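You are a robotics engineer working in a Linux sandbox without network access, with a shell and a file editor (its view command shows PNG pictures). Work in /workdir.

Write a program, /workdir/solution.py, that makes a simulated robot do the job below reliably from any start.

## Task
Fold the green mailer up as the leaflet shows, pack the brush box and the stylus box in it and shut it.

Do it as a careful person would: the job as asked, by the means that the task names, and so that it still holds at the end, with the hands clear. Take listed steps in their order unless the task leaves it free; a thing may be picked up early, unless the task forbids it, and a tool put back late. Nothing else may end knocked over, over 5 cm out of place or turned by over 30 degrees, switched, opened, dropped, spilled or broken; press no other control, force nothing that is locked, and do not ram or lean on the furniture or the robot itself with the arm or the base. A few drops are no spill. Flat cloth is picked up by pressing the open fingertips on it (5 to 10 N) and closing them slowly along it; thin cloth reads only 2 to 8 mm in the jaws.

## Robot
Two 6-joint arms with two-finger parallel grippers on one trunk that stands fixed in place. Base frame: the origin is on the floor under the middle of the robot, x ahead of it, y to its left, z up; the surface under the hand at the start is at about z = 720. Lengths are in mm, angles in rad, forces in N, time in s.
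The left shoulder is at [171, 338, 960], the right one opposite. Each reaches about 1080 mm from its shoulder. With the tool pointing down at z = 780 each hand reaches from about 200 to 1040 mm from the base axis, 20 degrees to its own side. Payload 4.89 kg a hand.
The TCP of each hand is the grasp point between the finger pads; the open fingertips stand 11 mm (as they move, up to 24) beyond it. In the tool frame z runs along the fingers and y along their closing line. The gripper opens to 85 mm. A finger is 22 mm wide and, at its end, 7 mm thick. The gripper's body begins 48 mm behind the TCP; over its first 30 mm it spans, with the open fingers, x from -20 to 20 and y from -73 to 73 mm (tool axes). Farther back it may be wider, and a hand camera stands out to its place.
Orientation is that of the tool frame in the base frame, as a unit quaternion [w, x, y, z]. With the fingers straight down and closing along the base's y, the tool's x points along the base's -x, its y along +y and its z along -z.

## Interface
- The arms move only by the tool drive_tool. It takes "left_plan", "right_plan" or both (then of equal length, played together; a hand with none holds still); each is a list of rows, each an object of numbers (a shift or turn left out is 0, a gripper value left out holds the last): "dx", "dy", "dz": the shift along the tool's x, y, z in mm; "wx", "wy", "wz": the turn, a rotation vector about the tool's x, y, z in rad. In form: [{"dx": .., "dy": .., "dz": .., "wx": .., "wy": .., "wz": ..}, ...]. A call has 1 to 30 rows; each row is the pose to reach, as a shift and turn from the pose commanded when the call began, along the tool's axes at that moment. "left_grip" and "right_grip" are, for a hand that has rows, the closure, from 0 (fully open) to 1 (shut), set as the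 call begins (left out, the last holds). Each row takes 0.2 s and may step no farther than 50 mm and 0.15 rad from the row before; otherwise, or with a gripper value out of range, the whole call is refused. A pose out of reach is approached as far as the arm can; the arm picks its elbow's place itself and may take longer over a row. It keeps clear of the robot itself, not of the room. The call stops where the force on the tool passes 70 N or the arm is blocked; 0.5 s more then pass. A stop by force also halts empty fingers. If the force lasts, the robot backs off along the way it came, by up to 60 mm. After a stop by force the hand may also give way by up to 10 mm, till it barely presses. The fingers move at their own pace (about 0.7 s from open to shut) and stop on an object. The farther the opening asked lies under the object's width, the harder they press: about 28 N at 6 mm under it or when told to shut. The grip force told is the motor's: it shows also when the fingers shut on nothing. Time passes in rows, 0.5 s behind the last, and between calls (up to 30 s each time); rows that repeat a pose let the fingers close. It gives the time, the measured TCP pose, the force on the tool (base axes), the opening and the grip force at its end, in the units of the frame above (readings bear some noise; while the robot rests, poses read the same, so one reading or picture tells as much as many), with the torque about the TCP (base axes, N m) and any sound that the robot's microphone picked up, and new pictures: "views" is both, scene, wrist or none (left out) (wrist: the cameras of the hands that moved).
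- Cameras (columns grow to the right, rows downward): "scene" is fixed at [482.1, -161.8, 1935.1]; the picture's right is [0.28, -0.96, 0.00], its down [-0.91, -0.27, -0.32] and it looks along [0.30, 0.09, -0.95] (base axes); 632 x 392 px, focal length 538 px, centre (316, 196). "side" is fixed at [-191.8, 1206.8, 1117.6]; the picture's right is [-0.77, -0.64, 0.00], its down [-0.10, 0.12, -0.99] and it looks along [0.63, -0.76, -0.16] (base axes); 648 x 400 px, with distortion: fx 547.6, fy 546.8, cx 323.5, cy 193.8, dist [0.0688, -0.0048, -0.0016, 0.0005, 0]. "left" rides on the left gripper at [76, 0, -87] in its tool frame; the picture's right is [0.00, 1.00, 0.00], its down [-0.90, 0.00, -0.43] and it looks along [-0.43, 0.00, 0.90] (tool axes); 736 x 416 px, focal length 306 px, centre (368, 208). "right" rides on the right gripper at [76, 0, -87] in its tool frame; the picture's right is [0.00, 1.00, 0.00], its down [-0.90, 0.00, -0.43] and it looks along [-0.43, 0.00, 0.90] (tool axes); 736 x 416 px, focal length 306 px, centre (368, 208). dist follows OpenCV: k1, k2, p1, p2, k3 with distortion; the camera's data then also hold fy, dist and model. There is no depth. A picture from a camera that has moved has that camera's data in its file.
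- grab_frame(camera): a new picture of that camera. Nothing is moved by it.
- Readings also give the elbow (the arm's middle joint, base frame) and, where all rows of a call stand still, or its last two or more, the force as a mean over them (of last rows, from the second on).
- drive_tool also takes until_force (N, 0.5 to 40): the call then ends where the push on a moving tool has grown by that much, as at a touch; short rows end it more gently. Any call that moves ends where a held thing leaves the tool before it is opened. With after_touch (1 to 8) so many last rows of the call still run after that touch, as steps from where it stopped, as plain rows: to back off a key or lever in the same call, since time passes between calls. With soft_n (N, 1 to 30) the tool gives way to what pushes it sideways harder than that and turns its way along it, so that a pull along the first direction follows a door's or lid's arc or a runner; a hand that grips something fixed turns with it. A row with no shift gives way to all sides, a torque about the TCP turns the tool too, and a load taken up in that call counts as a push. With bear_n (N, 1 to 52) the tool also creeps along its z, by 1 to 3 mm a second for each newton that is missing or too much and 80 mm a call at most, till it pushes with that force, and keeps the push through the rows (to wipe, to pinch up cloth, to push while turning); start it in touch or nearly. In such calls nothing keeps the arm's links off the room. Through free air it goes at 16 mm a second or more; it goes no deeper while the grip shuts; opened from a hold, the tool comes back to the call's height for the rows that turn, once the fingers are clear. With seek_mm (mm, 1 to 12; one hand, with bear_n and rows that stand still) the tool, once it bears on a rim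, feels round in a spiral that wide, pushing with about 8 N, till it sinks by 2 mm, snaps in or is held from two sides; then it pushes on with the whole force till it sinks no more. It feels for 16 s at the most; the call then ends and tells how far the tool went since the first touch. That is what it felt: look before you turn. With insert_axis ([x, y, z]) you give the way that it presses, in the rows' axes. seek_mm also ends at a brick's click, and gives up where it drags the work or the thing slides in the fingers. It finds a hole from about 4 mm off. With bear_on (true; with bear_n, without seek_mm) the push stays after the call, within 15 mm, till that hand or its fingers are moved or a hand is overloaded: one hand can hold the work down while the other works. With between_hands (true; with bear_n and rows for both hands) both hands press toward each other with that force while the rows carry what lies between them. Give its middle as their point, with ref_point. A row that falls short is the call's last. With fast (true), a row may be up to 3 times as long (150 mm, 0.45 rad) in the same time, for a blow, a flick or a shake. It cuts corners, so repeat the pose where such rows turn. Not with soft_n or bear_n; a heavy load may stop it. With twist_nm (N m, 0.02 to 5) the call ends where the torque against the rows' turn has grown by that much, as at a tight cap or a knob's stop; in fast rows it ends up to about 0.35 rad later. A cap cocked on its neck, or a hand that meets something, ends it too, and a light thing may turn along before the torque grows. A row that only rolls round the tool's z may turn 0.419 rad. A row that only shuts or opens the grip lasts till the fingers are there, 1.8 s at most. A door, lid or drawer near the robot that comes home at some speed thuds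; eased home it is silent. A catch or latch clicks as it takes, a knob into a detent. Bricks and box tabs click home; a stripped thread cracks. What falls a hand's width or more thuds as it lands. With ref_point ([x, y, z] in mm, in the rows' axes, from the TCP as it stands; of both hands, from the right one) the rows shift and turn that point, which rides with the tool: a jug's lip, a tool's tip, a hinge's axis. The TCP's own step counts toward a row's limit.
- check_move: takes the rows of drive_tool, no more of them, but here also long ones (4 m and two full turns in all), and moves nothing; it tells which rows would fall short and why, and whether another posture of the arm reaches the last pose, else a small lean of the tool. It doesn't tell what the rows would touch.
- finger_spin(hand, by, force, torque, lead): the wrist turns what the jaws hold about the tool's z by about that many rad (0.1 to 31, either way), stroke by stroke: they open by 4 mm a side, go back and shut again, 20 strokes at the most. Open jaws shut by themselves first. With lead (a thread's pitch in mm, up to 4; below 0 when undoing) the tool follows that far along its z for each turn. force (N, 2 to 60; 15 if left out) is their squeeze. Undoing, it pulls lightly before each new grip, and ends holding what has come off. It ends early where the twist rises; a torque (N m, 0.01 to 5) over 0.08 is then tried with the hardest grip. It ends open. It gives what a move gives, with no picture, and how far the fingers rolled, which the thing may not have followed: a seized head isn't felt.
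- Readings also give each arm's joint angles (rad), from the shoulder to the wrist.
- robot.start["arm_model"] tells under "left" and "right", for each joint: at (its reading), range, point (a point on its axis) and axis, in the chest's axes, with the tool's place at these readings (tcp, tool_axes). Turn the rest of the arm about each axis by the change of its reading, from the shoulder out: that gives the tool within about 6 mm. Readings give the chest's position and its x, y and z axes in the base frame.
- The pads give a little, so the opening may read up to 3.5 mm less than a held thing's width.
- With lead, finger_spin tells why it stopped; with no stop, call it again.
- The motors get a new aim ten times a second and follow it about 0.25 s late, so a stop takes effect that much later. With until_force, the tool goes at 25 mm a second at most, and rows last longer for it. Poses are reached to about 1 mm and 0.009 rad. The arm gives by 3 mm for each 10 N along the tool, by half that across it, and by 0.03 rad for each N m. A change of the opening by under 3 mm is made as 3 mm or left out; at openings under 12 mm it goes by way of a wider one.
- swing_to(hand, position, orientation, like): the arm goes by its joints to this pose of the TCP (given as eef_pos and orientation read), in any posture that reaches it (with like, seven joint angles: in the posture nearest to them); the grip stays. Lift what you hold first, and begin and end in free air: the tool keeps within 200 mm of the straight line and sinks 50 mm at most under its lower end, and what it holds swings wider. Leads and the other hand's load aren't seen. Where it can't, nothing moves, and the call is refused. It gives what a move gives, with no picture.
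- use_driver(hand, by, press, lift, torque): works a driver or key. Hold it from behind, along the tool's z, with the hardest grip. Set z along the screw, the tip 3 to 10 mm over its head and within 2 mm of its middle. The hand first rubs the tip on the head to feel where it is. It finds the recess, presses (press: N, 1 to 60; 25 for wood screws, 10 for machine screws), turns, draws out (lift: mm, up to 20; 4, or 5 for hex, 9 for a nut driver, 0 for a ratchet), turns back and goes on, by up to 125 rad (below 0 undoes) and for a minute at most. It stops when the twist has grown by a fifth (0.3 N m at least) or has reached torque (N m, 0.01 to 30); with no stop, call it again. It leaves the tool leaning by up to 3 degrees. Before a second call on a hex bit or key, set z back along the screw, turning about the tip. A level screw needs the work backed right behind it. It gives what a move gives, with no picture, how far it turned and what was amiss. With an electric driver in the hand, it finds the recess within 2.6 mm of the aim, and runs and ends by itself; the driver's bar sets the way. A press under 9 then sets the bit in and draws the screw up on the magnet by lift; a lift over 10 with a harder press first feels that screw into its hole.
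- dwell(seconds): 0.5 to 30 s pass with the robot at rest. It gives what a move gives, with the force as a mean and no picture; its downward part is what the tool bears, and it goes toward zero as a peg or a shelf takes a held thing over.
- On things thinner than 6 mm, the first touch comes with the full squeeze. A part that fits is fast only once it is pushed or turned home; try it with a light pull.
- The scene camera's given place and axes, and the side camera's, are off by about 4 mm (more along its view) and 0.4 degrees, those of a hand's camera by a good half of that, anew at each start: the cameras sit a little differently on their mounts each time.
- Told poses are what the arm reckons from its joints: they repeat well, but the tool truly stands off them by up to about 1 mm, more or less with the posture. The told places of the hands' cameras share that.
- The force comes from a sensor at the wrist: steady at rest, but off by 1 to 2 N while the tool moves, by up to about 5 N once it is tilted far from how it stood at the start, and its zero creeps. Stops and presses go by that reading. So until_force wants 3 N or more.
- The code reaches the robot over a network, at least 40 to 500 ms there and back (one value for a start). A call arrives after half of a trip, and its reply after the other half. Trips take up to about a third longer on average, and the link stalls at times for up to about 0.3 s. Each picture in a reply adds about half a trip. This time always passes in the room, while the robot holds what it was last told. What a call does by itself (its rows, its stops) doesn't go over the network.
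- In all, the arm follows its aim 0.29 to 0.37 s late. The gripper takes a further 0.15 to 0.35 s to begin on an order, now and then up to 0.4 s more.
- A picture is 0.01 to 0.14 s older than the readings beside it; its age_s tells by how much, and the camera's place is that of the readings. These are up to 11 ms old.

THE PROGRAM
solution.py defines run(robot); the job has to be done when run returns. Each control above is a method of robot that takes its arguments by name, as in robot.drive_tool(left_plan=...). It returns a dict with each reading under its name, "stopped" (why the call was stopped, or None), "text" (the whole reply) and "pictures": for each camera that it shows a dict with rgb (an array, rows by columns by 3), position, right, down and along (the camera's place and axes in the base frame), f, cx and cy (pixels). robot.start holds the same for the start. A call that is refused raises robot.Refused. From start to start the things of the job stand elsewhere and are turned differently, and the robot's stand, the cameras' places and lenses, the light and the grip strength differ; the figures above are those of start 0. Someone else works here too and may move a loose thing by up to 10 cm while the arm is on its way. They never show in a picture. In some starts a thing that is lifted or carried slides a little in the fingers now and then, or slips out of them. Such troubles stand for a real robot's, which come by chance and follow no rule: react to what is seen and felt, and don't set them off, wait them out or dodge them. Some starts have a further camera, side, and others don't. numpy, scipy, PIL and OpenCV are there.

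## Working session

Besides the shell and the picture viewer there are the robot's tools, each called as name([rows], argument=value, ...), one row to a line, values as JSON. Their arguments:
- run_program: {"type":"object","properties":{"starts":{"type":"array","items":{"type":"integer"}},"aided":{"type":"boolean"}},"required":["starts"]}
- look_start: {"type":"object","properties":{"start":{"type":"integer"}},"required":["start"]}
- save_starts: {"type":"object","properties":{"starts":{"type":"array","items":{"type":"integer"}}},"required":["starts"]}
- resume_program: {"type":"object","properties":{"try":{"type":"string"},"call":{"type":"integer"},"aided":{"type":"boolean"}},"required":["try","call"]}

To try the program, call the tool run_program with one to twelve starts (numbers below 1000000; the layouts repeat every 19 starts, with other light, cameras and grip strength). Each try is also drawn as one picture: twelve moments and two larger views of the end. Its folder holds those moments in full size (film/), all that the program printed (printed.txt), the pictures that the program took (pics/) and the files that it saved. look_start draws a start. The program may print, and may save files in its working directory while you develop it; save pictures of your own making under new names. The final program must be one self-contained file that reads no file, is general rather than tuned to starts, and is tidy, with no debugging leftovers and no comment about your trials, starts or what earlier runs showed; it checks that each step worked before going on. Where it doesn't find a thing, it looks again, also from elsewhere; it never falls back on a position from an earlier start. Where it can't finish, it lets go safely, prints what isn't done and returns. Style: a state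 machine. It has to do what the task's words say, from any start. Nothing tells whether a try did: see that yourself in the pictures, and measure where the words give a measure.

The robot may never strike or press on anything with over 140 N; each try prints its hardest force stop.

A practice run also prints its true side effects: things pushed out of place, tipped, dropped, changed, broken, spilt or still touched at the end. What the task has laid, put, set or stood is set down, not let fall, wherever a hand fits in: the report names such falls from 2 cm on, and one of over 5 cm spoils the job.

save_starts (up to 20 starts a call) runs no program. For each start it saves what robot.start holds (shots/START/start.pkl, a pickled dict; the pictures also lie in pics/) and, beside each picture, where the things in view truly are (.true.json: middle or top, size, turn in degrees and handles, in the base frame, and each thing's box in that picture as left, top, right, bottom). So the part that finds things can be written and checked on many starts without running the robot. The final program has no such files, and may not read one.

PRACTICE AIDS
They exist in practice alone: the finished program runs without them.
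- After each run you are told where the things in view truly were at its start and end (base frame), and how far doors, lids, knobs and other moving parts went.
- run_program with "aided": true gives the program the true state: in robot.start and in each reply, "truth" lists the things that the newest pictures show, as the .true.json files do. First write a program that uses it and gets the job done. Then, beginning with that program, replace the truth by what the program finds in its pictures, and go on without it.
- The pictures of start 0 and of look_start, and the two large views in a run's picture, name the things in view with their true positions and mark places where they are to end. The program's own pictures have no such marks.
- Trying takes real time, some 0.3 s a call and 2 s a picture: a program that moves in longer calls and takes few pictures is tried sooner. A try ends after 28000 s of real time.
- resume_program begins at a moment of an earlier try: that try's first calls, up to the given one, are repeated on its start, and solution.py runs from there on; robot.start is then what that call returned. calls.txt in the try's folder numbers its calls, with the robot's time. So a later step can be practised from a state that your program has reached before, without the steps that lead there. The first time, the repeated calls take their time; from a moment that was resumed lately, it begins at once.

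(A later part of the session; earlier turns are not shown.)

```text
truly, parts that move: green mailer right lid wing turns from 90 (shut) to 0 (open) degrees: 0 at the start, 0 to 90.7 on the way, 88.9 at the end; green mailer tuck flap turns from 90 (shut) to 0 (open) degrees: -0 at the start, -0.3 to 118.2 on the way, 89.8 at the end; green mailer lid turns from 90 (shut) to 0 (open) degrees: -0 at the start, -56.5 to 89.8 on the way, 89.8 at the end; green mailer right back ear turns from 90 (shut) to 0 (open) degrees: 0 at the start, -23 to 153.7 on the way, 89.5 at the end; green mailer back wall turns from 90 (shut) to 0 (open) degrees: -0 at the start, -0 to 146.1 on the way, 91.1 at the end; green mailer left lid wing turns from 90 (shut) to 0 (open) degrees: 0 at the start, -0.9 to 93.1 on the way, 88.9 at the end; green mailer right outer wall turns from 90 (shut) to 0 (open) degrees: -0 at the start, -0 to 90.5 on the way, 89.5 at the end; green mailer right wall top turns from 90 (shut) to 0 (open) degrees: -0 at the start, -0.4 to 98.5 on the way, 94.7 at the end
the mailer is folded, packed and shut

start 90: the program ran to its end; ended at 814 s after 278 calls; force stops 0; side effects: none; picture: runs/080_start90/film.png
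truly, at the start (base frame, mm): green mailer middle [774.0, 55.0, 721.0], turned 24.0 degrees; brush box middle [911.0, -320.0, 729.0], turned 73.0 degrees; green mailer inside top [772.0, 59.0, 723.0], turned 24.0 degrees; stylus box middle [949.0, 271.0, 729.0], turned -107.0 degrees; green mailer tuck flap middle [677.0, 269.0, 721.0], turned to -0.0 degrees (shut 90.0, open 0.0); green mailer lid middle [708.0, 201.0, 721.0], turned to -0.0 degrees (shut 90.0, open 0.0); green mailer right lid wing middle [797.0, 241.0, 721.0], turned to 0.0 degrees (shut 90.0, open 0.0); green mailer left lid wing middle [619.0, 160.0, 721.0], turned to 0.0 degrees (shut 90.0, open 0.0); green mailer left front ear middle [709.0, -61.0, 721.0], turned to -0.0 degrees (shut 90.0, open 0.0); green mailer back wall middle [741.0, 129.0, 721.0], turned to -0.0 degrees (shut 90.0, open 0.0); green mailer right back ear middle [839.0, 172.0, 721.0], turned to 0.0 degrees (shut 90.0, open 0.0); green mailer left inner wall middle [609.0, -19.0, 721.0], turned to -0.0 degrees (shut 90.0, open 0.0); green mailer left back ear middle [644.0, 83.0, 721.0], turned to 0.0 degrees (shut 90.0, open 0.0); green mailer left wall top middle [637.0, -7.0, 721.0], turned to -0.0 degrees (shut 90.0, open 0.0); green mailer left outer wall middle [667.0, 7.0, 721.0], turned to -0.0 degrees (shut 90.0, open 0.0); green mailer front wall middle [807.0, -18.0, 721.0], turned to 0.0 degrees (shut 90.0, open 0.0)
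truly, at the end (base frame, mm): green mailer middle [685.0, -18.0, 721.0], turned -59.0 degrees; brush box middle [711.0, -4.0, 732.0], turned 122.0 degrees; green mailer inside top [688.0, -16.0, 723.0], turned -59.0 degrees; stylus box middle [671.0, -26.0, 732.0], turned -58.0 degrees; green mailer left wall top middle [640.0, 54.0, 779.0], turned to 93.8 degrees (shut 90.0, open 0.0); green mailer right wall top middle [729.0, -91.0, 779.0], turned to 92.8 degrees (shut 90.0, open 0.0); green mailer left lid wing middle [645.0, 48.0, 758.0], turned to 88.8 degrees (shut 90.0, open 0.0); green mailer right lid wing middle [726.0, -84.0, 758.0], turned to 88.9 degrees (shut 90.0, open 0.0); green mailer left front ear middle [615.0, 39.0, 749.0], turned to 89.4 degrees (shut 90.0, open 0.0); green mailer right front ear middle [704.0, -106.0, 749.0], turned to 89.4 degrees (shut 90.0, open 0.0); green mailer left outer wall middle [639.0, 57.0, 751.0], turned to 89.5 degrees (shut 90.0, open 0.0); green mailer right outer wall middle [731.0, -94.0, 751.0], turned to 89.5 degrees (shut 90.0, open 0.0); green mailer left inner wall middle [642.0, 51.0, 751.0], turned to 85.5 degrees (shut 90.0, open 0.0); green mailer right inner wall middle [727.0, -88.0, 751.0], turned to 86.5 degrees (shut 90.0, open 0.0); green mailer lid middle [685.0, -18.0, 779.0], turned to 89.6 degrees (shut 90.0, open 0.0); green mailer left back ear middle [665.0, 69.0, 749.0], turned to 89.5 degrees (shut 90.0, open 0.0)
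truly, parts that move: green mailer tuck flap turns from 90 (shut) to 0 (open) degrees: -0 at the start, -0 to 118.3 on the way, 90 at the end; green mailer lid turns from 90 (shut) to 0 (open) degrees: -0 at the start, -57.6 to 89.6 on the way, 89.6 at the end; green mailer right lid wing turns from 90 (shut) to 0 (open) degrees: 0 at the start, -0.1 to 92.8 on the way, 88.9 at the end; green mailer left lid wing turns from 90 (shut) to 0 (open) degrees: 0 at the start, -0.9 to 91.2 on the way, 88.8 at the end; green mailer left front ear turns from 90 (shut) to 0 (open) degrees: -0 at the start, -43.6 to 154.2 on the way, 89.4 at the end; green mailer back wall turns from 90 (shut) to 0 (open) degrees: -0 at the start, -0 to 146.1 on the way, 91.2 at the end; green mailer right back ear turns from 90 (shut) to 0 (open) degrees: 0 at the start, -22.9 to 152.5 on the way, 89.5 at the end; green mailer left inner wall turns from 90 (shut) to 0 (open) degrees: -0 at the start, -0 to 109.1 on the way, 85.5 at the end
the mailer is folded, packed and shut

start 91: the program ran to its end; ended at 840 s after 282 calls; force stops 0; side effects: none; picture: runs/080_start91/film.png
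truly, at the start (base frame, mm): green mailer middle [790.0, 53.0, 721.0], turned 141.0 degrees; brush box middle [921.0, -234.0, 729.0], turned 63.0 degrees; green mailer inside top [788.0, 50.0, 723.0], turned 141.0 degrees; stylus box middle [918.0, 222.0, 729.0], turned -69.0 degrees; green mailer tuck flap middle [642.0, -128.0, 721.0], turned to -0.0 degrees (shut 90.0, open 0.0); green mailer left lid wing middle [766.0, -132.0, 721.0], turned to 0.0 degrees (shut 90.0, open 0.0); green mailer lid middle [690.0, -70.0, 721.0], turned to -0.0 degrees (shut 90.0, open 0.0); green mailer right inner wall middle [650.0, 168.0, 721.0], turned to -0.0 degrees (shut 90.0, open 0.0); green mailer right lid wing middle [613.0, -8.0, 721.0], turned to 0.0 degrees (shut 90.0, open 0.0); green mailer left back ear middle [824.0, -76.0, 721.0], turned to 0.0 degrees (shut 90.0, open 0.0); green mailer right front ear middle [757.0, 183.0, 721.0], turned to -0.0 degrees (shut 90.0, open 0.0); green mailer right wall top middle [674.0, 148.0, 721.0], turned to -0.0 degrees (shut 90.0, open 0.0); green mailer back wall middle [739.0, -9.0, 721.0], turned to -0.0 degrees (shut 90.0, open 0.0); green mailer right outer wall middle [699.0, 128.0, 721.0], turned to -0.0 degrees (shut 90.0, open 0.0); green mailer right back ear middle [657.0, 60.0, 721.0], turned to 0.0 degrees (shut 90.0, open 0.0); green mailer left outer wall middle [882.0, -21.0, 721.0], turned to -0.0 degrees (shut 90.0, open 0.0)
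truly, at the end (base frame, mm): green mailer middle [684.0, -20.0, 721.0], turned -58.0 degrees; brush box middle [709.0, -6.0, 732.0], turned 122.0 degrees; green mailer inside top [687.0, -18.0, 723.0], turned -58.0 degrees; stylus box middle [665.0, -29.0, 732.0], turned -59.0 degrees; green mailer left wall top middle [639.0, 52.0, 779.0], turned to 93.8 degrees (shut 90.0, open 0.0); green mailer right wall top middle [728.0, -92.0, 779.0], turned to 94.5 degrees (shut 90.0, open 0.0); green mailer left lid wing middle [643.0, 46.0, 758.0], turned to 88.8 degrees (shut 90.0, open 0.0); green mailer right lid wing middle [725.0, -86.0, 758.0], turned to 88.8 degrees (shut 90.0, open 0.0); green mailer left front ear middle [614.0, 37.0, 749.0], turned to 89.4 degrees (shut 90.0, open 0.0); green mailer right front ear middle [703.0, -108.0, 749.0], turned to 89.4 degrees (shut 90.0, open 0.0); green mailer left outer wall middle [637.0, 55.0, 751.0], turned to 89.5 degrees (shut 90.0, open 0.0); green mailer right outer wall middle [730.0, -95.0, 751.0], turned to 89.5 degrees (shut 90.0, open 0.0); green mailer left inner wall middle [641.0, 49.0, 751.0], turned to 85.5 degrees (shut 90.0, open 0.0); green mailer right inner wall middle [726.0, -89.0, 751.0], turned to 84.8 degrees (shut 90.0, open 0.0); green mailer lid middle [684.0, -20.0, 779.0], turned to 89.5 degrees (shut 90.0, open 0.0); green mailer left back ear middle [663.0, 67.0, 749.0], turned to 89.5 degrees (shut 90.0, open 0.0)
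truly, parts that move: green mailer tuck flap turns from 90 (shut) to 0 (open) degrees: -0 at the start, -0 to 119.8 on the way, 90.1 at the end; green mailer left lid wing turns from 90 (shut) to 0 (open) degrees: 0 at the start, -0.5 to 92.2 on the way, 88.8 at the end; green mailer lid turns from 90 (shut) to 0 (open) degrees: -0 at the start, -57.5 to 89.5 on the way, 89.5 at the end; green mailer right inner wall turns from 90 (shut) to 0 (open) degrees: -0 at the start, -0 to 109.8 on the way, 84.8 at the end; green mailer right lid wing turns from 90 (shut) to 0 (open) degrees: 0 at the start, 0 to 91.8 on the way, 88.8 at the end; green mailer left back ear turns from 90 (shut) to 0 (open) degrees: 0 at the start, -23.4 to 150.8 on the way, 89.5 at the end; green mailer right front ear turns from 90 (shut) to 0 (open) degrees: -0 at the start, -42 to 156.4 on the way, 89.4 at the end; green mailer right wall top turns from 90 (shut) to 0 (open) degrees: -0 at the start, -0.4 to 98.3 on the way, 94.5 at the end
the mailer is folded, packed and shut

start 92: the program ran to its end; ended at 849 s after 282 calls; force stops 0; side effects: none; picture: runs/080_start92/film.png
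truly, at the start (base frame, mm): green mailer middle [817.0, 13.0, 721.0], turned 123.0 degrees; brush box middle [955.0, -315.0, 729.0], turned 36.0 degrees; green mailer inside top [813.0, 10.0, 723.0], turned 123.0 degrees; stylus box middle [956.0, 313.0, 729.0], turned -115.0 degrees; green mailer right inner wall middle [719.0, 166.0, 721.0], turned to -0.0 degrees (shut 90.0, open 0.0); green mailer left lid wing middle [735.0, -156.0, 721.0], turned to 0.0 degrees (shut 90.0, open 0.0); green mailer tuck flap middle [619.0, -113.0, 721.0], turned to -0.0 degrees (shut 90.0, open 0.0); green mailer right wall top middle [736.0, 139.0, 721.0], turned to -0.0 degrees (shut 90.0, open 0.0); green mailer lid middle [682.0, -73.0, 721.0], turned to -0.0 degrees (shut 90.0, open 0.0); green mailer right outer wall middle [753.0, 112.0, 721.0], turned to -0.0 degrees (shut 90.0, open 0.0); green mailer right front ear middle [826.0, 146.0, 721.0], turned to -0.0 degrees (shut 90.0, open 0.0); green mailer left back ear middle [808.0, -120.0, 721.0], turned to 0.0 degrees (shut 90.0, open 0.0); green mailer right back ear middle [692.0, 61.0, 721.0], turned to 0.0 degrees (shut 90.0, open 0.0); green mailer back wall middle [749.0, -31.0, 721.0], turned to -0.0 degrees (shut 90.0, open 0.0); green mailer right lid wing middle [629.0, 10.0, 721.0], turned to 0.0 degrees (shut 90.0, open 0.0); green mailer left wall top middle [897.0, -114.0, 721.0], turned to -0.0 degrees (shut 90.0, open 0.0)
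truly, at the end (base frame, mm): green mailer middle [679.0, -19.0, 721.0], turned -58.0 degrees; brush box middle [707.0, -5.0, 732.0], turned 121.0 degrees; green mailer inside top [683.0, -17.0, 723.0], turned -58.0 degrees; stylus box middle [661.0, -29.0, 732.0], turned -58.0 degrees; green mailer left wall top middle [635.0, 53.0, 779.0], turned to 93.8 degrees (shut 90.0, open 0.0); green mailer right wall top middle [724.0, -92.0, 779.0], turned to 94.6 degrees (shut 90.0, open 0.0); green mailer left lid wing middle [639.0, 47.0, 758.0], turned to 88.8 degrees (shut 90.0, open 0.0); green mailer right lid wing middle [721.0, -85.0, 758.0], turned to 88.8 degrees (shut 90.0, open 0.0); green mailer left front ear middle [610.0, 38.0, 749.0], turned to 89.4 degrees (shut 90.0, open 0.0); green mailer right front ear middle [699.0, -107.0, 749.0], turned to 89.4 degrees (shut 90.0, open 0.0); green mailer left outer wall middle [633.0, 56.0, 751.0], turned to 89.5 degrees (shut 90.0, open 0.0); green mailer right outer wall middle [726.0, -94.0, 751.0], turned to 89.5 degrees (shut 90.0, open 0.0); green mailer left inner wall middle [637.0, 50.0, 751.0], turned to 85.5 degrees (shut 90.0, open 0.0); green mailer right inner wall middle [722.0, -88.0, 751.0], turned to 84.7 degrees (shut 90.0, open 0.0); green mailer lid middle [680.0, -19.0, 779.0], turned to 89.2 degrees (shut 90.0, open 0.0); green mailer left back ear middle [659.0, 68.0, 749.0], turned to 89.5 degrees (shut 90.0, open 0.0)
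truly, parts that move: green mailer right inner wall turns from 90 (shut) to 0 (open) degrees: -0 at the start, -0 to 110 on the way, 84.7 at the end; green mailer left lid wing turns from 90 (shut) to 0 (open) degrees: 0 at the start, -0.4 to 91.8 on the way, 88.8 at the end; green mailer tuck flap turns from 90 (shut) to 0 (open) degrees: -0 at the start, -0 to 117.9 on the way, 90.4 at the end; green mailer right wall top turns from 90 (shut) to 0 (open) degrees: -0 at the start, -0.4 to 98.7 on the way, 94.6 at the end; green mailer lid turns from 90 (shut) to 0 (open) degrees: -0 at the start, -57.4 to 89.2 on the way, 89.2 at the end; green mailer right outer wall turns from 90 (shut) to 0 (open) degrees: -0 at the start, -0 to 90.5 on the way, 89.5 at the end; green mailer right front ear turns from 90 (shut) to 0 (open) degrees: -0 at the start, -40.7 to 156.7 on the way, 89.4 at the end; green mailer left back ear turns from 90 (shut) to 0 (open) degrees: 0 at the start, -25.8 to 152.8 on the way, 89.5 at the end
the mailer is folded, packed and shut

start 93: the program ran to its end; ended at 860 s after 271 calls; force stops 0; side effects: none; picture: runs/080_start93/film.png
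truly, at the start (base frame, mm): green mailer middle [726.0, 7.0, 721.0], turned -101.0 degrees; brush box middle [861.0, -274.0, 729.0], turned -119.0 degrees; green mailer inside top [730.0, 6.0, 723.0], turned -101.0 degrees; stylus box middle [783.0, 275.0, 729.0], turned -60.0 degrees; green mailer right inner wall middle [693.0, -171.0, 721.0], turned to -0.0 degrees (shut 90.0, open 0.0); green mailer right wall top middle [699.0, -140.0, 721.0], turned to -0.0 degrees (shut 90.0, open 0.0); green mailer right outer wall middle [705.0, -108.0, 721.0], turned to -0.0 degrees (shut 90.0, open 0.0); green mailer right front ear middle [629.0, -84.0, 721.0], turned to -0.0 degrees (shut 90.0, open 0.0); green mailer right back ear middle [784.0, -113.0, 721.0], turned to 0.0 degrees (shut 90.0, open 0.0); green mailer left front ear middle [668.0, 127.0, 721.0], turned to -0.0 degrees (shut 90.0, open 0.0); green mailer right lid wing middle [865.0, -118.0, 721.0], turned to 0.0 degrees (shut 90.0, open 0.0); green mailer front wall middle [647.0, 22.0, 721.0], turned to 0.0 degrees (shut 90.0, open 0.0); green mailer back wall middle [805.0, -8.0, 721.0], turned to -0.0 degrees (shut 90.0, open 0.0); green mailer left wall top middle [754.0, 154.0, 721.0], turned to -0.0 degrees (shut 90.0, open 0.0); green mailer left outer wall middle [748.0, 123.0, 721.0], turned to -0.0 degrees (shut 90.0, open 0.0); green mailer left inner wall middle [759.0, 185.0, 721.0], turned to -0.0 degrees (shut 90.0, open 0.0)
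truly, at the end (base frame, mm): green mailer middle [684.0, -21.0, 721.0], turned -58.0 degrees; brush box middle [710.0, -6.0, 732.0], turned -58.0 degrees; green mailer inside top [688.0, -19.0, 723.0], turned -58.0 degrees; stylus box middle [668.0, -28.0, 732.0], turned -57.0 degrees; green mailer right wall top middle [729.0, -94.0, 779.0], turned to 94.5 degrees (shut 90.0, open 0.0); green mailer left wall top middle [639.0, 51.0, 779.0], turned to 93.2 degrees (shut 90.0, open 0.0); green mailer right lid wing middle [725.0, -87.0, 757.0], turned to 88.9 degrees (shut 90.0, open 0.0); green mailer right front ear middle [704.0, -109.0, 749.0], turned to 89.4 degrees (shut 90.0, open 0.0); green mailer left lid wing middle [644.0, 45.0, 757.0], turned to 88.9 degrees (shut 90.0, open 0.0); green mailer left front ear middle [615.0, 36.0, 749.0], turned to 89.4 degrees (shut 90.0, open 0.0); green mailer right outer wall middle [731.0, -97.0, 751.0], turned to 89.5 degrees (shut 90.0, open 0.0); green mailer right inner wall middle [727.0, -91.0, 751.0], turned to 84.7 degrees (shut 90.0, open 0.0); green mailer left outer wall middle [638.0, 54.0, 751.0], turned to 89.5 degrees (shut 90.0, open 0.0); green mailer left inner wall middle [641.0, 48.0, 751.0], turned to 86.1 degrees (shut 90.0, open 0.0); green mailer lid middle [685.0, -21.0, 779.0], turned to 89.9 degrees (shut 90.0, open 0.0); green mailer right back ear middle [753.0, -79.0, 749.0], turned to 89.5 degrees (shut 90.0, open 0.0)
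truly, parts that move: green mailer right inner wall turns from 90 (shut) to 0 (open) degrees: -0 at the start, -0 to 110.2 on the way, 84.7 at the end; green mailer right wall top turns from 90 (shut) to 0 (open) degrees: -0 at the start, -0.4 to 98.6 on the way, 94.5 at the end; green mailer right outer wall turns from 90 (shut) to 0 (open) degrees: -0 at the start, -0 to 90.5 on the way, 89.5 at the end; green mailer right front ear turns from 90 (shut) to 0 (open) degrees: -0 at the start, -42.5 to 156.9 on the way, 89.4 at the end; green mailer right back ear turns from 90 (shut) to 0 (open) degrees: 0 at the start, -24.5 to 148.9 on the way, 89.5 at the end; green mailer left front ear turns from 90 (shut) to 0 (open) degrees: -0 at the start, -42.5 to 155.2 on the way, 89.4 at the end; green mailer right lid wing turns from 90 (shut) to 0 (open) degrees: 0 at the start, 0 to 91.5 on the way, 88.9 at the end; green mailer front wall turns from 90 (shut) to 0 (open) degrees: 0 at the start, 0 to 150.4 on the way, 89.2 at the end
the mailer is folded, packed and shut

start 94: the program ran to its end; ended at 939 s after 291 calls; force stops 0; side effects: none; picture: runs/080_start94/film.png
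truly, at the start (base frame, mm): green mailer middle [835.0, -142.0, 721.0], turned 79.0 degrees; brush box middle [913.0, -414.0, 729.0], turned -40.0 degrees; green mailer inside top [831.0, -141.0, 723.0], turned 79.0 degrees; stylus box middle [867.0, 187.0, 729.0], turned -86.0 degrees; green mailer left lid wing middle [659.0, -207.0, 721.0], turned to 0.0 degrees (shut 90.0, open 0.0); green mailer left back ear middle [736.0, -232.0, 721.0], turned to 0.0 degrees (shut 90.0, open 0.0); green mailer left inner wall middle [799.0, -320.0, 721.0], turned to -0.0 degrees (shut 90.0, open 0.0); green mailer left wall top middle [805.0, -289.0, 721.0], turned to -0.0 degrees (shut 90.0, open 0.0); green mailer left outer wall middle [812.0, -257.0, 721.0], turned to -0.0 degrees (shut 90.0, open 0.0); green mailer tuck flap middle [605.0, -96.0, 721.0], turned to -0.0 degrees (shut 90.0, open 0.0); green mailer lid middle [678.0, -111.0, 721.0], turned to -0.0 degrees (shut 90.0, open 0.0); green mailer back wall middle [756.0, -126.0, 721.0], turned to -0.0 degrees (shut 90.0, open 0.0)
truly, at the end (base frame, mm): green mailer middle [682.0, -23.0, 722.0], turned -58.0 degrees; brush box middle [709.0, -8.0, 732.0], turned 122.0 degrees; green mailer inside top [685.0, -21.0, 723.0], turned -58.0 degrees; stylus box middle [671.0, -29.0, 732.0], turned -58.0 degrees; green mailer left wall top middle [637.0, 49.0, 779.0], turned to 94.1 degrees (shut 90.0, open 0.0); green mailer right wall top middle [726.0, -96.0, 779.0], turned to 94.8 degrees (shut 90.0, open 0.0); green mailer left lid wing middle [641.0, 43.0, 758.0], turned to 88.8 degrees (shut 90.0, open 0.0); green mailer right lid wing middle [723.0, -89.0, 758.0], turned to 88.8 degrees (shut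 90.0, open 0.0); green mailer left front ear middle [612.0, 34.0, 749.0], turned to 89.4 degrees (shut 90.0, open 0.0); green mailer right front ear middle [701.0, -111.0, 749.0], turned to 89.4 degrees (shut 90.0, open 0.0); green mailer left outer wall middle [635.0, 52.0, 751.0], turned to 89.5 degrees (shut 90.0, open 0.0); green mailer right outer wall middle [728.0, -99.0, 751.0], turned to 89.5 degrees (shut 90.0, open 0.0); green mailer left inner wall middle [639.0, 46.0, 751.0], turned to 85.1 degrees (shut 90.0, open 0.0); green mailer right inner wall middle [724.0, -93.0, 751.0], turned to 84.4 degrees (shut 90.0, open 0.0); green mailer lid middle [682.0, -23.0, 779.0], turned to 89.6 degrees (shut 90.0, open 0.0); green mailer left back ear middle [661.0, 64.0, 749.0], turned to 89.5 degrees (shut 90.0, open 0.0)
truly, parts that move: green mailer left lid wing turns from 90 (shut) to 0 (open) degrees: 0 at the start, -1.1 to 92.1 on the way, 88.8 at the end; green mailer left back ear turns from 90 (shut) to 0 (open) degrees: 0 at the start, -22.1 to 153.6 on the way, 89.5 at the end; green mailer left inner wall turns from 90 (shut) to 0 (open) degrees: -0 at the start, -0 to 108.2 on the way, 85.1 at the end; green mailer left wall top turns from 90 (shut) to 0 (open) degrees: -0 at the start, -0 to 96.7 on the way, 94.1 at the end; green mailer left outer wall turns from 90 (shut) to 0 (open) degrees: -0 at the start, -0 to 90.6 on the way, 89.5 at the end; green mailer tuck flap turns from 90 (shut) to 0 (open) degrees: -0 at the start, -0 to 117.4 on the way, 90 at the end; green mailer lid turns from 90 (shut) to 0 (open) degrees: -0 at the start, -56.2 to 89.6 on the way, 89.6 at the end; green mailer back wall turns from 90 (shut) to 0 (open) degrees: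 -0 at the start, -0 to 145.8 on the way, 91 at the end
the mailer is folded, packed and shut

start 95: the program ran to its end; ended at 856 s after 282 calls; force stops 0; side effects: none; picture: runs/080_start95/film.png
truly, at the start (base frame, mm): green mailer middle [826.0, 44.0, 721.0], turned 113.0 degrees; brush box middle [906.0, -216.0, 729.0], turned -166.0 degrees; green mailer inside top [822.0, 42.0, 723.0], turned 113.0 degrees; stylus box middle [938.0, 320.0, 729.0], turned -123.0 degrees; green mailer right inner wall middle [754.0, 210.0, 721.0], turned to -0.0 degrees (shut 90.0, open 0.0); green mailer right wall top middle [766.0, 181.0, 721.0], turned to -0.0 degrees (shut 90.0, open 0.0); green mailer left lid wing middle [718.0, -109.0, 721.0], turned to 0.0 degrees (shut 90.0, open 0.0); green mailer right outer wall middle [779.0, 152.0, 721.0], turned to -0.0 degrees (shut 90.0, open 0.0); green mailer right back ear middle [711.0, 111.0, 721.0], turned to 0.0 degrees (shut 90.0, open 0.0); green mailer right front ear middle [856.0, 174.0, 721.0], turned to -0.0 degrees (shut 90.0, open 0.0); green mailer tuck flap middle [610.0, -49.0, 721.0], turned to -0.0 degrees (shut 90.0, open 0.0); green mailer left back ear middle [796.0, -86.0, 721.0], turned to 0.0 degrees (shut 90.0, open 0.0); green mailer right lid wing middle [640.0, 71.0, 721.0], turned to 0.0 degrees (shut 90.0, open 0.0); green mailer lid middle [679.0, -19.0, 721.0], turned to -0.0 degrees (shut 90.0, open 0.0); sandwich press switch middle [770.0, -659.0, 928.0], turned to -7.0 degrees (shut -7.0, open 7.0); green mailer left inner wall middle [898.0, -123.0, 721.0], turned to -0.0 degrees (shut 90.0, open 0.0)
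truly, at the end (base frame, mm): green mailer middle [681.0, -20.0, 721.0], turned -59.0 degrees; brush box middle [708.0, -4.0, 732.0], turned -58.0 degrees; green mailer inside top [685.0, -18.0, 723.0], turned -59.0 degrees; stylus box middle [670.0, -24.0, 732.0], turned -58.0 degrees; green mailer left wall top middle [637.0, 53.0, 779.0], turned to 94.6 degrees (shut 90.0, open 0.0); green mailer right wall top middle [726.0, -93.0, 779.0], turned to 94.3 degrees (shut 90.0, open 0.0); green mailer left lid wing middle [641.0, 46.0, 758.0], turned to 88.8 degrees (shut 90.0, open 0.0); green mailer right lid wing middle [722.0, -86.0, 758.0], turned to 88.8 degrees (shut 90.0, open 0.0); green mailer left front ear middle [612.0, 37.0, 749.0], turned to 89.4 degrees (shut 90.0, open 0.0); green mailer right front ear middle [701.0, -108.0, 749.0], turned to 89.4 degrees (shut 90.0, open 0.0); green mailer left outer wall middle [635.0, 56.0, 751.0], turned to 89.5 degrees (shut 90.0, open 0.0); green mailer right outer wall middle [727.0, -95.0, 751.0], turned to 89.5 degrees (shut 90.0, open 0.0); green mailer left inner wall middle [639.0, 50.0, 751.0], turned to 84.6 degrees (shut 90.0, open 0.0); green mailer right inner wall middle [724.0, -89.0, 751.0], turned to 85.0 degrees (shut 90.0, open 0.0); green mailer lid middle [682.0, -20.0, 779.0], turned to 89.6 degrees (shut 90.0, open 0.0); green mailer left back ear middle [661.0, 68.0, 749.0], turned to 89.5 degrees (shut 90.0, open 0.0)
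truly, parts that move: green mailer right inner wall turns from 90 (shut) to 0 (open) degrees: -0 at the start, -0 to 108.1 on the way, 85 at the end; green mailer right wall top turns from 90 (shut) to 0 (open) degrees: -0 at the start, -0.4 to 98.8 on the way, 94.3 at the end; green mailer left lid wing turns from 90 (shut) to 0 (open) degrees: 0 at the start, -0.9 to 91.5 on the way, 88.8 at the end; green mailer right outer wall turns from 90 (shut) to 0 (open) degrees: -0 at the start, -0 to 90.5 on the way, 89.5 at the end; green mailer right back ear turns from 90 (shut) to 0 (open) degrees: 0 at the start, -23.1 to 155.3 on the way, 89.5 at the end; green mailer right front ear turns from 90 (shut) to 0 (open) degrees: -0 at the start, -47.6 to 156.9 on the way, 89.4 at the end; green mailer tuck flap turns from 90 (shut) to 0 (open) degrees: -0 at the start, -0 to 118.5 on the way, 90 at the end; green mailer left back ear turns from 90 (shut) to 0 (open) degrees: 0 at the start, -23.1 to 154 on the way, 89.5 at the end
the mailer is folded, packed and shut

start 96: the program ran to its end; ended at 921 s after 309 calls; force stops 0; side effects: none; picture: runs/080_start96/film.png
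truly, at the start (base frame, mm): green mailer middle [828.0, 85.0, 721.0], turned 84.0 degrees; brush box middle [874.0, -218.0, 729.0], turned 16.0 degrees; green mailer inside top [824.0, 85.0, 723.0], turned 84.0 degrees; stylus box middle [871.0, 349.0, 729.0], turned -108.0 degrees; green mailer left lid wing middle [658.0, 5.0, 721.0], turned to 0.0 degrees (shut 90.0, open 0.0); green mailer left back ear middle [737.0, -13.0, 721.0], turned to 0.0 degrees (shut 90.0, open 0.0); green mailer left inner wall middle [808.0, -95.0, 721.0], turned to -0.0 degrees (shut 90.0, open 0.0); green mailer right lid wing middle [680.0, 200.0, 721.0], turned to 0.0 degrees (shut 90.0, open 0.0); green mailer left wall top middle [811.0, -64.0, 721.0], turned to -0.0 degrees (shut 90.0, open 0.0); green mailer left outer wall middle [815.0, -32.0, 721.0], turned to -0.0 degrees (shut 90.0, open 0.0); green mailer tuck flap middle [594.0, 111.0, 721.0], turned to -0.0 degrees (shut 90.0, open 0.0); green mailer lid middle [669.0, 103.0, 721.0], turned to -0.0 degrees (shut 90.0, open 0.0); green mailer right back ear middle [761.0, 200.0, 721.0], turned to 0.0 degrees (shut 90.0, open 0.0); green mailer back wall middle [747.0, 94.0, 721.0], turned to -0.0 degrees (shut 90.0, open 0.0); green mailer left front ear middle [894.0, -30.0, 721.0], turned to -0.0 degrees (shut 90.0, open 0.0); green mailer right inner wall middle [848.0, 265.0, 721.0], turned to -0.0 degrees (shut 90.0, open 0.0)
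truly, at the end (base frame, mm): green mailer middle [681.0, -19.0, 721.0], turned -58.0 degrees; brush box middle [707.0, -5.0, 732.0], turned 122.0 degrees; green mailer inside top [685.0, -17.0, 723.0], turned -58.0 degrees; stylus box middle [670.0, -26.0, 732.0], turned -57.0 degrees; green mailer left wall top middle [636.0, 53.0, 779.0], turned to 93.8 degrees (shut 90.0, open 0.0); green mailer right wall top middle [727.0, -92.0, 779.0], turned to 94.7 degrees (shut 90.0, open 0.0); green mailer left lid wing middle [641.0, 46.0, 758.0], turned to 88.8 degrees (shut 90.0, open 0.0); green mailer right lid wing middle [723.0, -85.0, 758.0], turned to 88.8 degrees (shut 90.0, open 0.0); green mailer left front ear middle [611.0, 37.0, 749.0], turned to 89.4 degrees (shut 90.0, open 0.0); green mailer right front ear middle [702.0, -107.0, 749.0], turned to 89.4 degrees (shut 90.0, open 0.0); green mailer left outer wall middle [634.0, 56.0, 751.0], turned to 89.5 degrees (shut 90.0, open 0.0); green mailer right outer wall middle [728.0, -94.0, 751.0], turned to 89.5 degrees (shut 90.0, open 0.0); green mailer left inner wall middle [638.0, 50.0, 751.0], turned to 85.5 degrees (shut 90.0, open 0.0); green mailer right inner wall middle [725.0, -88.0, 751.0], turned to 84.6 degrees (shut 90.0, open 0.0); green mailer lid middle [682.0, -19.0, 779.0], turned to 89.4 degrees (shut 90.0, open 0.0); green mailer left back ear middle [660.0, 68.0, 749.0], turned to 89.5 degrees (shut 90.0, open 0.0)
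truly, parts that move: green mailer left lid wing turns from 90 (shut) to 0 (open) degrees: 0 at the start, -0.6 to 92.5 on the way, 88.8 at the end; green mailer left back ear turns from 90 (shut) to 0 (open) degrees: 0 at the start, -24.1 to 153.5 on the way, 89.5 at the end; green mailer left inner wall turns from 90 (shut) to 0 (open) degrees: -0 at the start, -0 to 109.9 on the way, 85.5 at the end; green mailer right lid wing turns from 90 (shut) to 0 (open) degrees: 0 at the start, -0.3 to 91.9 on the way, 88.8 at the end; green mailer left wall top turns from 90 (shut) to 0 (open) degrees: -0 at the start, -0 to 95.5 on the way, 93.8 at the end; green mailer left outer wall turns from 90 (shut) to 0 (open) degrees: -0 at the start, -0 to 90.5 on the way, 89.5 at the end; green mailer tuck flap turns from 90 (shut) to 0 (open) degrees: -0 at the start, -0 to 118 on the way, 90.2 at the end; green mailer lid turns from 90 (shut) to 0 (open) degrees: -0 at the start, -58 to 89.4 on the way, 89.4 at the end
pack the stylus box: the stylus box is not in the fingers
the mailer is folded, packed and shut

start 97: the program ran to its end; ended at 848 s after 289 calls; force stops 0; side effects: none; picture: runs/080_start97/film.png
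truly, at the start (base frame, mm): green mailer middle [815.0, -143.0, 721.0], turned 139.0 degrees; brush box middle [864.0, -417.0, 729.0], turned 142.0 degrees; green mailer inside top [812.0, -146.0, 723.0], turned 139.0 degrees; stylus box middle [833.0, 150.0, 729.0], turned -57.0 degrees; green mailer tuck flap middle [661.0, -320.0, 721.0], turned to -0.0 degrees (shut 90.0, open 0.0); green mailer lid middle [710.0, -263.0, 721.0], turned to -0.0 degrees (shut 90.0, open 0.0); green mailer left lid wing middle [784.0, -328.0, 721.0], turned to 0.0 degrees (shut 90.0, open 0.0); green mailer right inner wall middle [678.0, -24.0, 721.0], turned to -0.0 degrees (shut 90.0, open 0.0); green mailer right lid wing middle [636.0, -199.0, 721.0], turned to 0.0 degrees (shut 90.0, open 0.0); green mailer right front ear middle [786.0, -13.0, 721.0], turned to -0.0 degrees (shut 90.0, open 0.0); green mailer right wall top middle [702.0, -45.0, 721.0], turned to -0.0 degrees (shut 90.0, open 0.0); green mailer back wall middle [762.0, -204.0, 721.0], turned to -0.0 degrees (shut 90.0, open 0.0); green mailer left back ear middle [844.0, -273.0, 721.0], turned to 0.0 degrees (shut 90.0, open 0.0); green mailer right outer wall middle [726.0, -66.0, 721.0], turned to -0.0 degrees (shut 90.0, open 0.0); blue shorts middle [926.0, 334.0, 752.0], its own corners (two of the hem, then the upper outer ends) [[913.0, 287.0, 721.0], [1039.0, 299.0, 721.0], [1044.0, 408.0, 726.0], [913.0, 433.0, 723.0]], the middle of its top edge [1003.0, 358.0, 721.0], 18% lying open; green mailer right back ear middle [682.0, -132.0, 721.0], turned to 0.0 degrees (shut 90.0, open 0.0)
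truly, at the end (base frame, mm): green mailer middle [684.0, -20.0, 721.0], turned -59.0 degrees; brush box middle [711.0, -5.0, 732.0], turned -59.0 degrees; green mailer inside top [687.0, -18.0, 723.0], turned -59.0 degrees; stylus box middle [674.0, -26.0, 732.0], turned -59.0 degrees; green mailer left wall top middle [640.0, 53.0, 779.0], turned to 94.1 degrees (shut 90.0, open 0.0); green mailer right wall top middle [728.0, -93.0, 779.0], turned to 94.7 degrees (shut 90.0, open 0.0); green mailer left lid wing middle [644.0, 47.0, 758.0], turned to 88.8 degrees (shut 90.0, open 0.0); green mailer right lid wing middle [724.0, -86.0, 758.0], turned to 88.8 degrees (shut 90.0, open 0.0); green mailer left front ear middle [615.0, 38.0, 749.0], turned to 89.4 degrees (shut 90.0, open 0.0); green mailer right front ear middle [703.0, -108.0, 749.0], turned to 89.4 degrees (shut 90.0, open 0.0); green mailer left outer wall middle [638.0, 56.0, 751.0], turned to 89.5 degrees (shut 90.0, open 0.0); green mailer right outer wall middle [730.0, -96.0, 751.0], turned to 89.5 degrees (shut 90.0, open 0.0); green mailer left inner wall middle [642.0, 50.0, 751.0], turned to 85.2 degrees (shut 90.0, open 0.0); green mailer right inner wall middle [726.0, -89.0, 751.0], turned to 84.6 degrees (shut 90.0, open 0.0); green mailer lid middle [684.0, -20.0, 779.0], turned to 89.6 degrees (shut 90.0, open 0.0); green mailer left back ear middle [664.0, 68.0, 749.0], turned to 89.5 degrees (shut 90.0, open 0.0)
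truly, parts that move: green mailer tuck flap turns from 90 (shut) to 0 (open) degrees: -0 at the start, -0 to 118.9 on the way, 90 at the end; green mailer lid turns from 90 (shut) to 0 (open) degrees: -0 at the start, -58.1 to 89.6 on the way, 89.6 at the end; green mailer left lid wing turns from 90 (shut) to 0 (open) degrees: 0 at the start, -0.5 to 91.9 on the way, 88.8 at the end; green mailer right inner wall turns from 90 (shut) to 0 (open) degrees: -0 at the start, -0 to 98.8 on the way, 84.6 at the end; green mailer right lid wing turns from 90 (shut) to 0 (open) degrees: 0 at the start, -0.1 to 92.1 on the way, 88.8 at the end; green mailer right front ear turns from 90 (shut) to 0 (open) degrees: -0 at the start, -44.7 to 155.5 on the way, 89.4 at the end; green mailer right wall top turns from 90 (shut) to 0 (open) degrees: -0 at the start, -0.4 to 98.6 on the way, 94.7 at the end; green mailer back wall turns from 90 (shut) to 0 (open) degrees: -0 at the start, -0 to 146.4 on the way, 91.2 at the end
the mailer is folded, packed and shut

start 98: the program ran to its end; ended at 926 s after 303 calls; force stops 0; side effects: none; picture: runs/080_start98/film.png
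truly, at the start (base frame, mm): green mailer middle [872.0, -28.0, 721.0], turned 100.0 degrees; brush box middle [1020.0, -311.0, 729.0], turned 168.0 degrees; green mailer inside top [868.0, -29.0, 723.0], turned 100.0 degrees; stylus box middle [1010.0, 267.0, 729.0], turned -70.0 degrees; green mailer left lid wing middle [732.0, -153.0, 721.0], turned to 0.0 degrees (shut 90.0, open 0.0); green mailer left back ear middle [813.0, -148.0, 721.0], turned to 0.0 degrees (shut 90.0, open 0.0); green mailer tuck flap middle [641.0, -70.0, 721.0], turned to -0.0 degrees (shut 90.0, open 0.0); green mailer lid middle [715.0, -56.0, 721.0], turned to -0.0 degrees (shut 90.0, open 0.0); green mailer left inner wall middle [904.0, -207.0, 721.0], turned to -0.0 degrees (shut 90.0, open 0.0); green mailer left wall top middle [898.0, -176.0, 721.0], turned to -0.0 degrees (shut 90.0, open 0.0); green mailer left outer wall middle [892.0, -144.0, 721.0], turned to -0.0 degrees (shut 90.0, open 0.0); green mailer back wall middle [792.0, -43.0, 721.0], turned to -0.0 degrees (shut 90.0, open 0.0); green mailer right inner wall middle [840.0, 150.0, 721.0], turned to -0.0 degrees (shut 90.0, open 0.0); green mailer right lid wing middle [697.0, 40.0, 721.0], turned to 0.0 degrees (shut 90.0, open 0.0); green mailer right wall top middle [845.0, 119.0, 721.0], turned to -0.0 degrees (shut 90.0, open 0.0); green mailer right back ear middle [775.0, 63.0, 721.0], turned to 0.0 degrees (shut 90.0, open 0.0)
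truly, at the end (base frame, mm): green mailer middle [683.0, -19.0, 721.0], turned -57.0 degrees; brush box middle [708.0, -4.0, 732.0], turned -57.0 degrees; green mailer inside top [686.0, -17.0, 723.0], turned -57.0 degrees; stylus box middle [671.0, -25.0, 732.0], turned -57.0 degrees; green mailer right wall top middle [729.0, -91.0, 779.0], turned to 94.3 degrees (shut 90.0, open 0.0); green mailer left wall top middle [637.0, 52.0, 779.0], turned to 94.0 degrees (shut 90.0, open 0.0); green mailer right lid wing middle [725.0, -84.0, 758.0], turned to 88.9 degrees (shut 90.0, open 0.0); green mailer left lid wing middle [641.0, 46.0, 758.0], turned to 88.9 degrees (shut 90.0, open 0.0); green mailer left front ear middle [612.0, 36.0, 749.0], turned to 89.4 degrees (shut 90.0, open 0.0); green mailer right front ear middle [704.0, -107.0, 749.0], turned to 89.4 degrees (shut 90.0, open 0.0); green mailer left outer wall middle [635.0, 55.0, 751.0], turned to 89.5 degrees (shut 90.0, open 0.0); green mailer right outer wall middle [730.0, -94.0, 751.0], turned to 89.5 degrees (shut 90.0, open 0.0); green mailer right inner wall middle [727.0, -88.0, 751.0], turned to 85.0 degrees (shut 90.0, open 0.0); green mailer left inner wall middle [639.0, 49.0, 751.0], turned to 85.2 degrees (shut 90.0, open 0.0); green mailer lid middle [683.0, -19.0, 779.0], turned to 89.8 degrees (shut 90.0, open 0.0); green mailer right back ear middle [752.0, -76.0, 749.0], turned to 89.5 degrees (shut 90.0, open 0.0)
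truly, parts that move: green mailer left lid wing turns from 90 (shut) to 0 (open) degrees: 0 at the start, -0.9 to 91.9 on the way, 88.9 at the end; green mailer left back ear turns from 90 (shut) to 0 (open) degrees: 0 at the start, -23.6 to 155.6 on the way, 89.5 at the end; green mailer tuck flap turns from 90 (shut) to 0 (open) degrees: -0 at the start, -0 to 120.2 on the way, 89.8 at the end; green mailer lid turns from 90 (shut) to 0 (open) degrees: -0 at the start, -58.3 to 89.8 on the way, 89.8 at the end; green mailer left inner wall turns from 90 (shut) to 0 (open) degrees: -0 at the start, -0 to 99.2 on the way, 85.2 at the end; green mailer left wall top turns from 90 (shut) to 0 (open) degrees: -0 at the start, -0 to 96.9 on the way, 94 at the end; green mailer left outer wall turns from 90 (shut) to 0 (open) degrees: -0 at the start, -0 to 90.5 on the way, 89.5 at the end; green mailer back wall turns from 90 (shut) to 0 (open) degrees: -0 at the start, -0 to 146.4 on the way, 91.2 at the end
the mailer is folded, packed and shut
```

View /workdir/runs/080_start96/film.png

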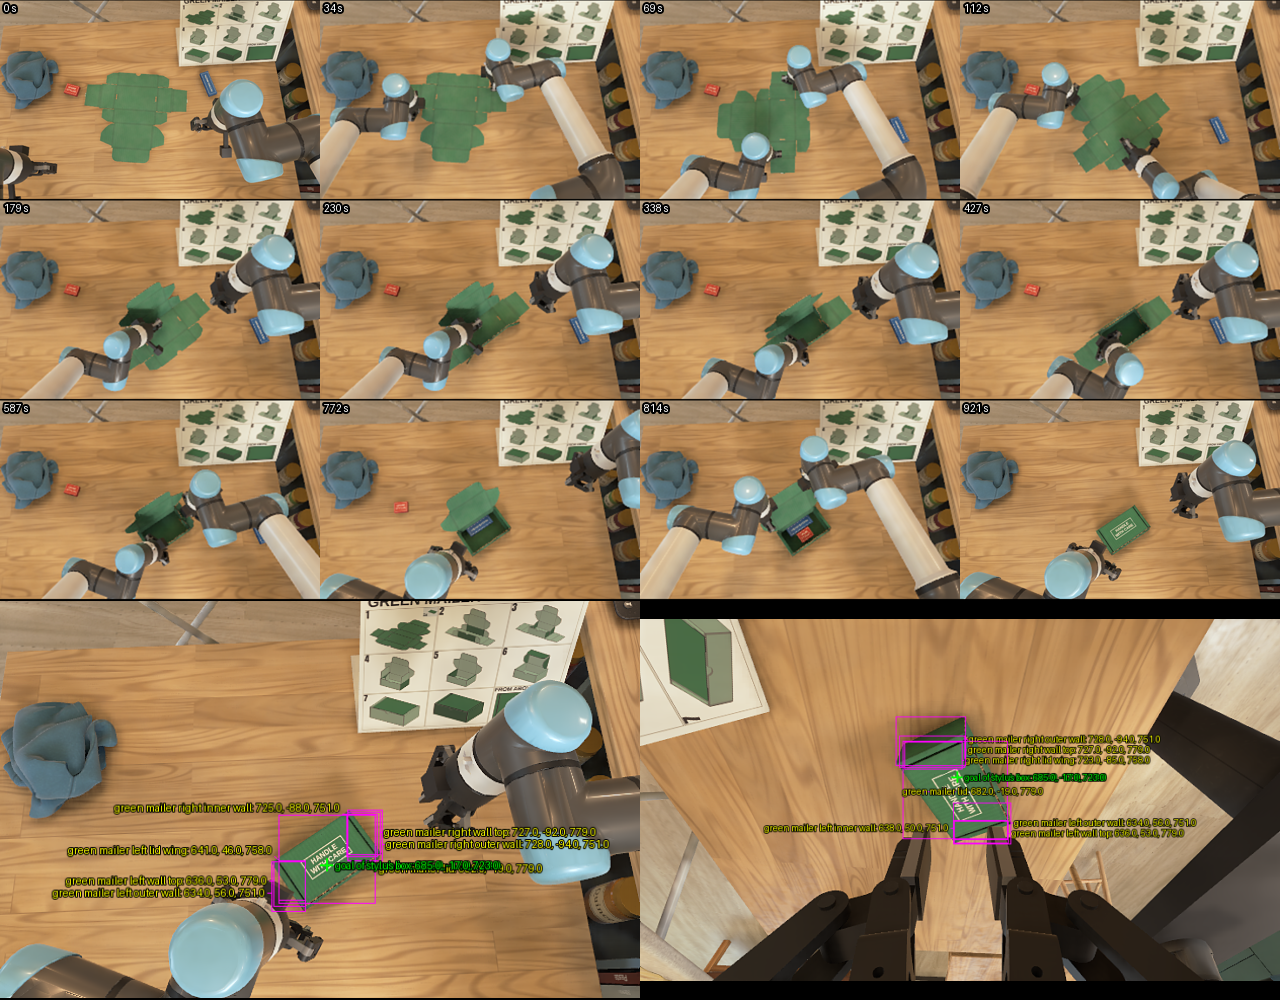

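```bash
cd /workdir; md5sum solution.py tmp/final_v3.py; grep -n "#" solution.py | cut -c1-170; grep -n "open(\|pickle\|imwrite\|truth\|print(" solution.py; python3 -m pyflakes solution.py 2>&1 | head
```

```text
5fd69e1330f8c9df3437779de34c6b3d  solution.py
5fd69e1330f8c9df3437779de34c6b3d  tmp/final_v3.py
139:# ---------------------------------------------------------------- the mailer
140:# Its frame: origin under the middle of the floor, x along the long side, y toward the lid, z up.
202:# ---------------------------------------------------------------- seeing
510:# ---------------------------------------------------------------- the arms
573:# ---------------------------------------------------------------- hand poses
651:# ---------------------------------------------------------------- fingertip paths, in the mailer's frame
874:# ---------------------------------------------------------------- moving about the mailer and looking at it
1050:# ---------------------------------------------------------------- the flat blank
1180:# ---------------------------------------------------------------- folding
1466:# ---------------------------------------------------------------- packing
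1693:# ---------------------------------------------------------------- the state machine
1745:            print("while letting go:", trouble)
1761:            print("not done:", "; ".join(names[index:]))
1768:                print("%s: %s" % (state.name, trouble))
1770:    print("the mailer is folded, packed and shut")
python3.13: No module named pyflakes
```

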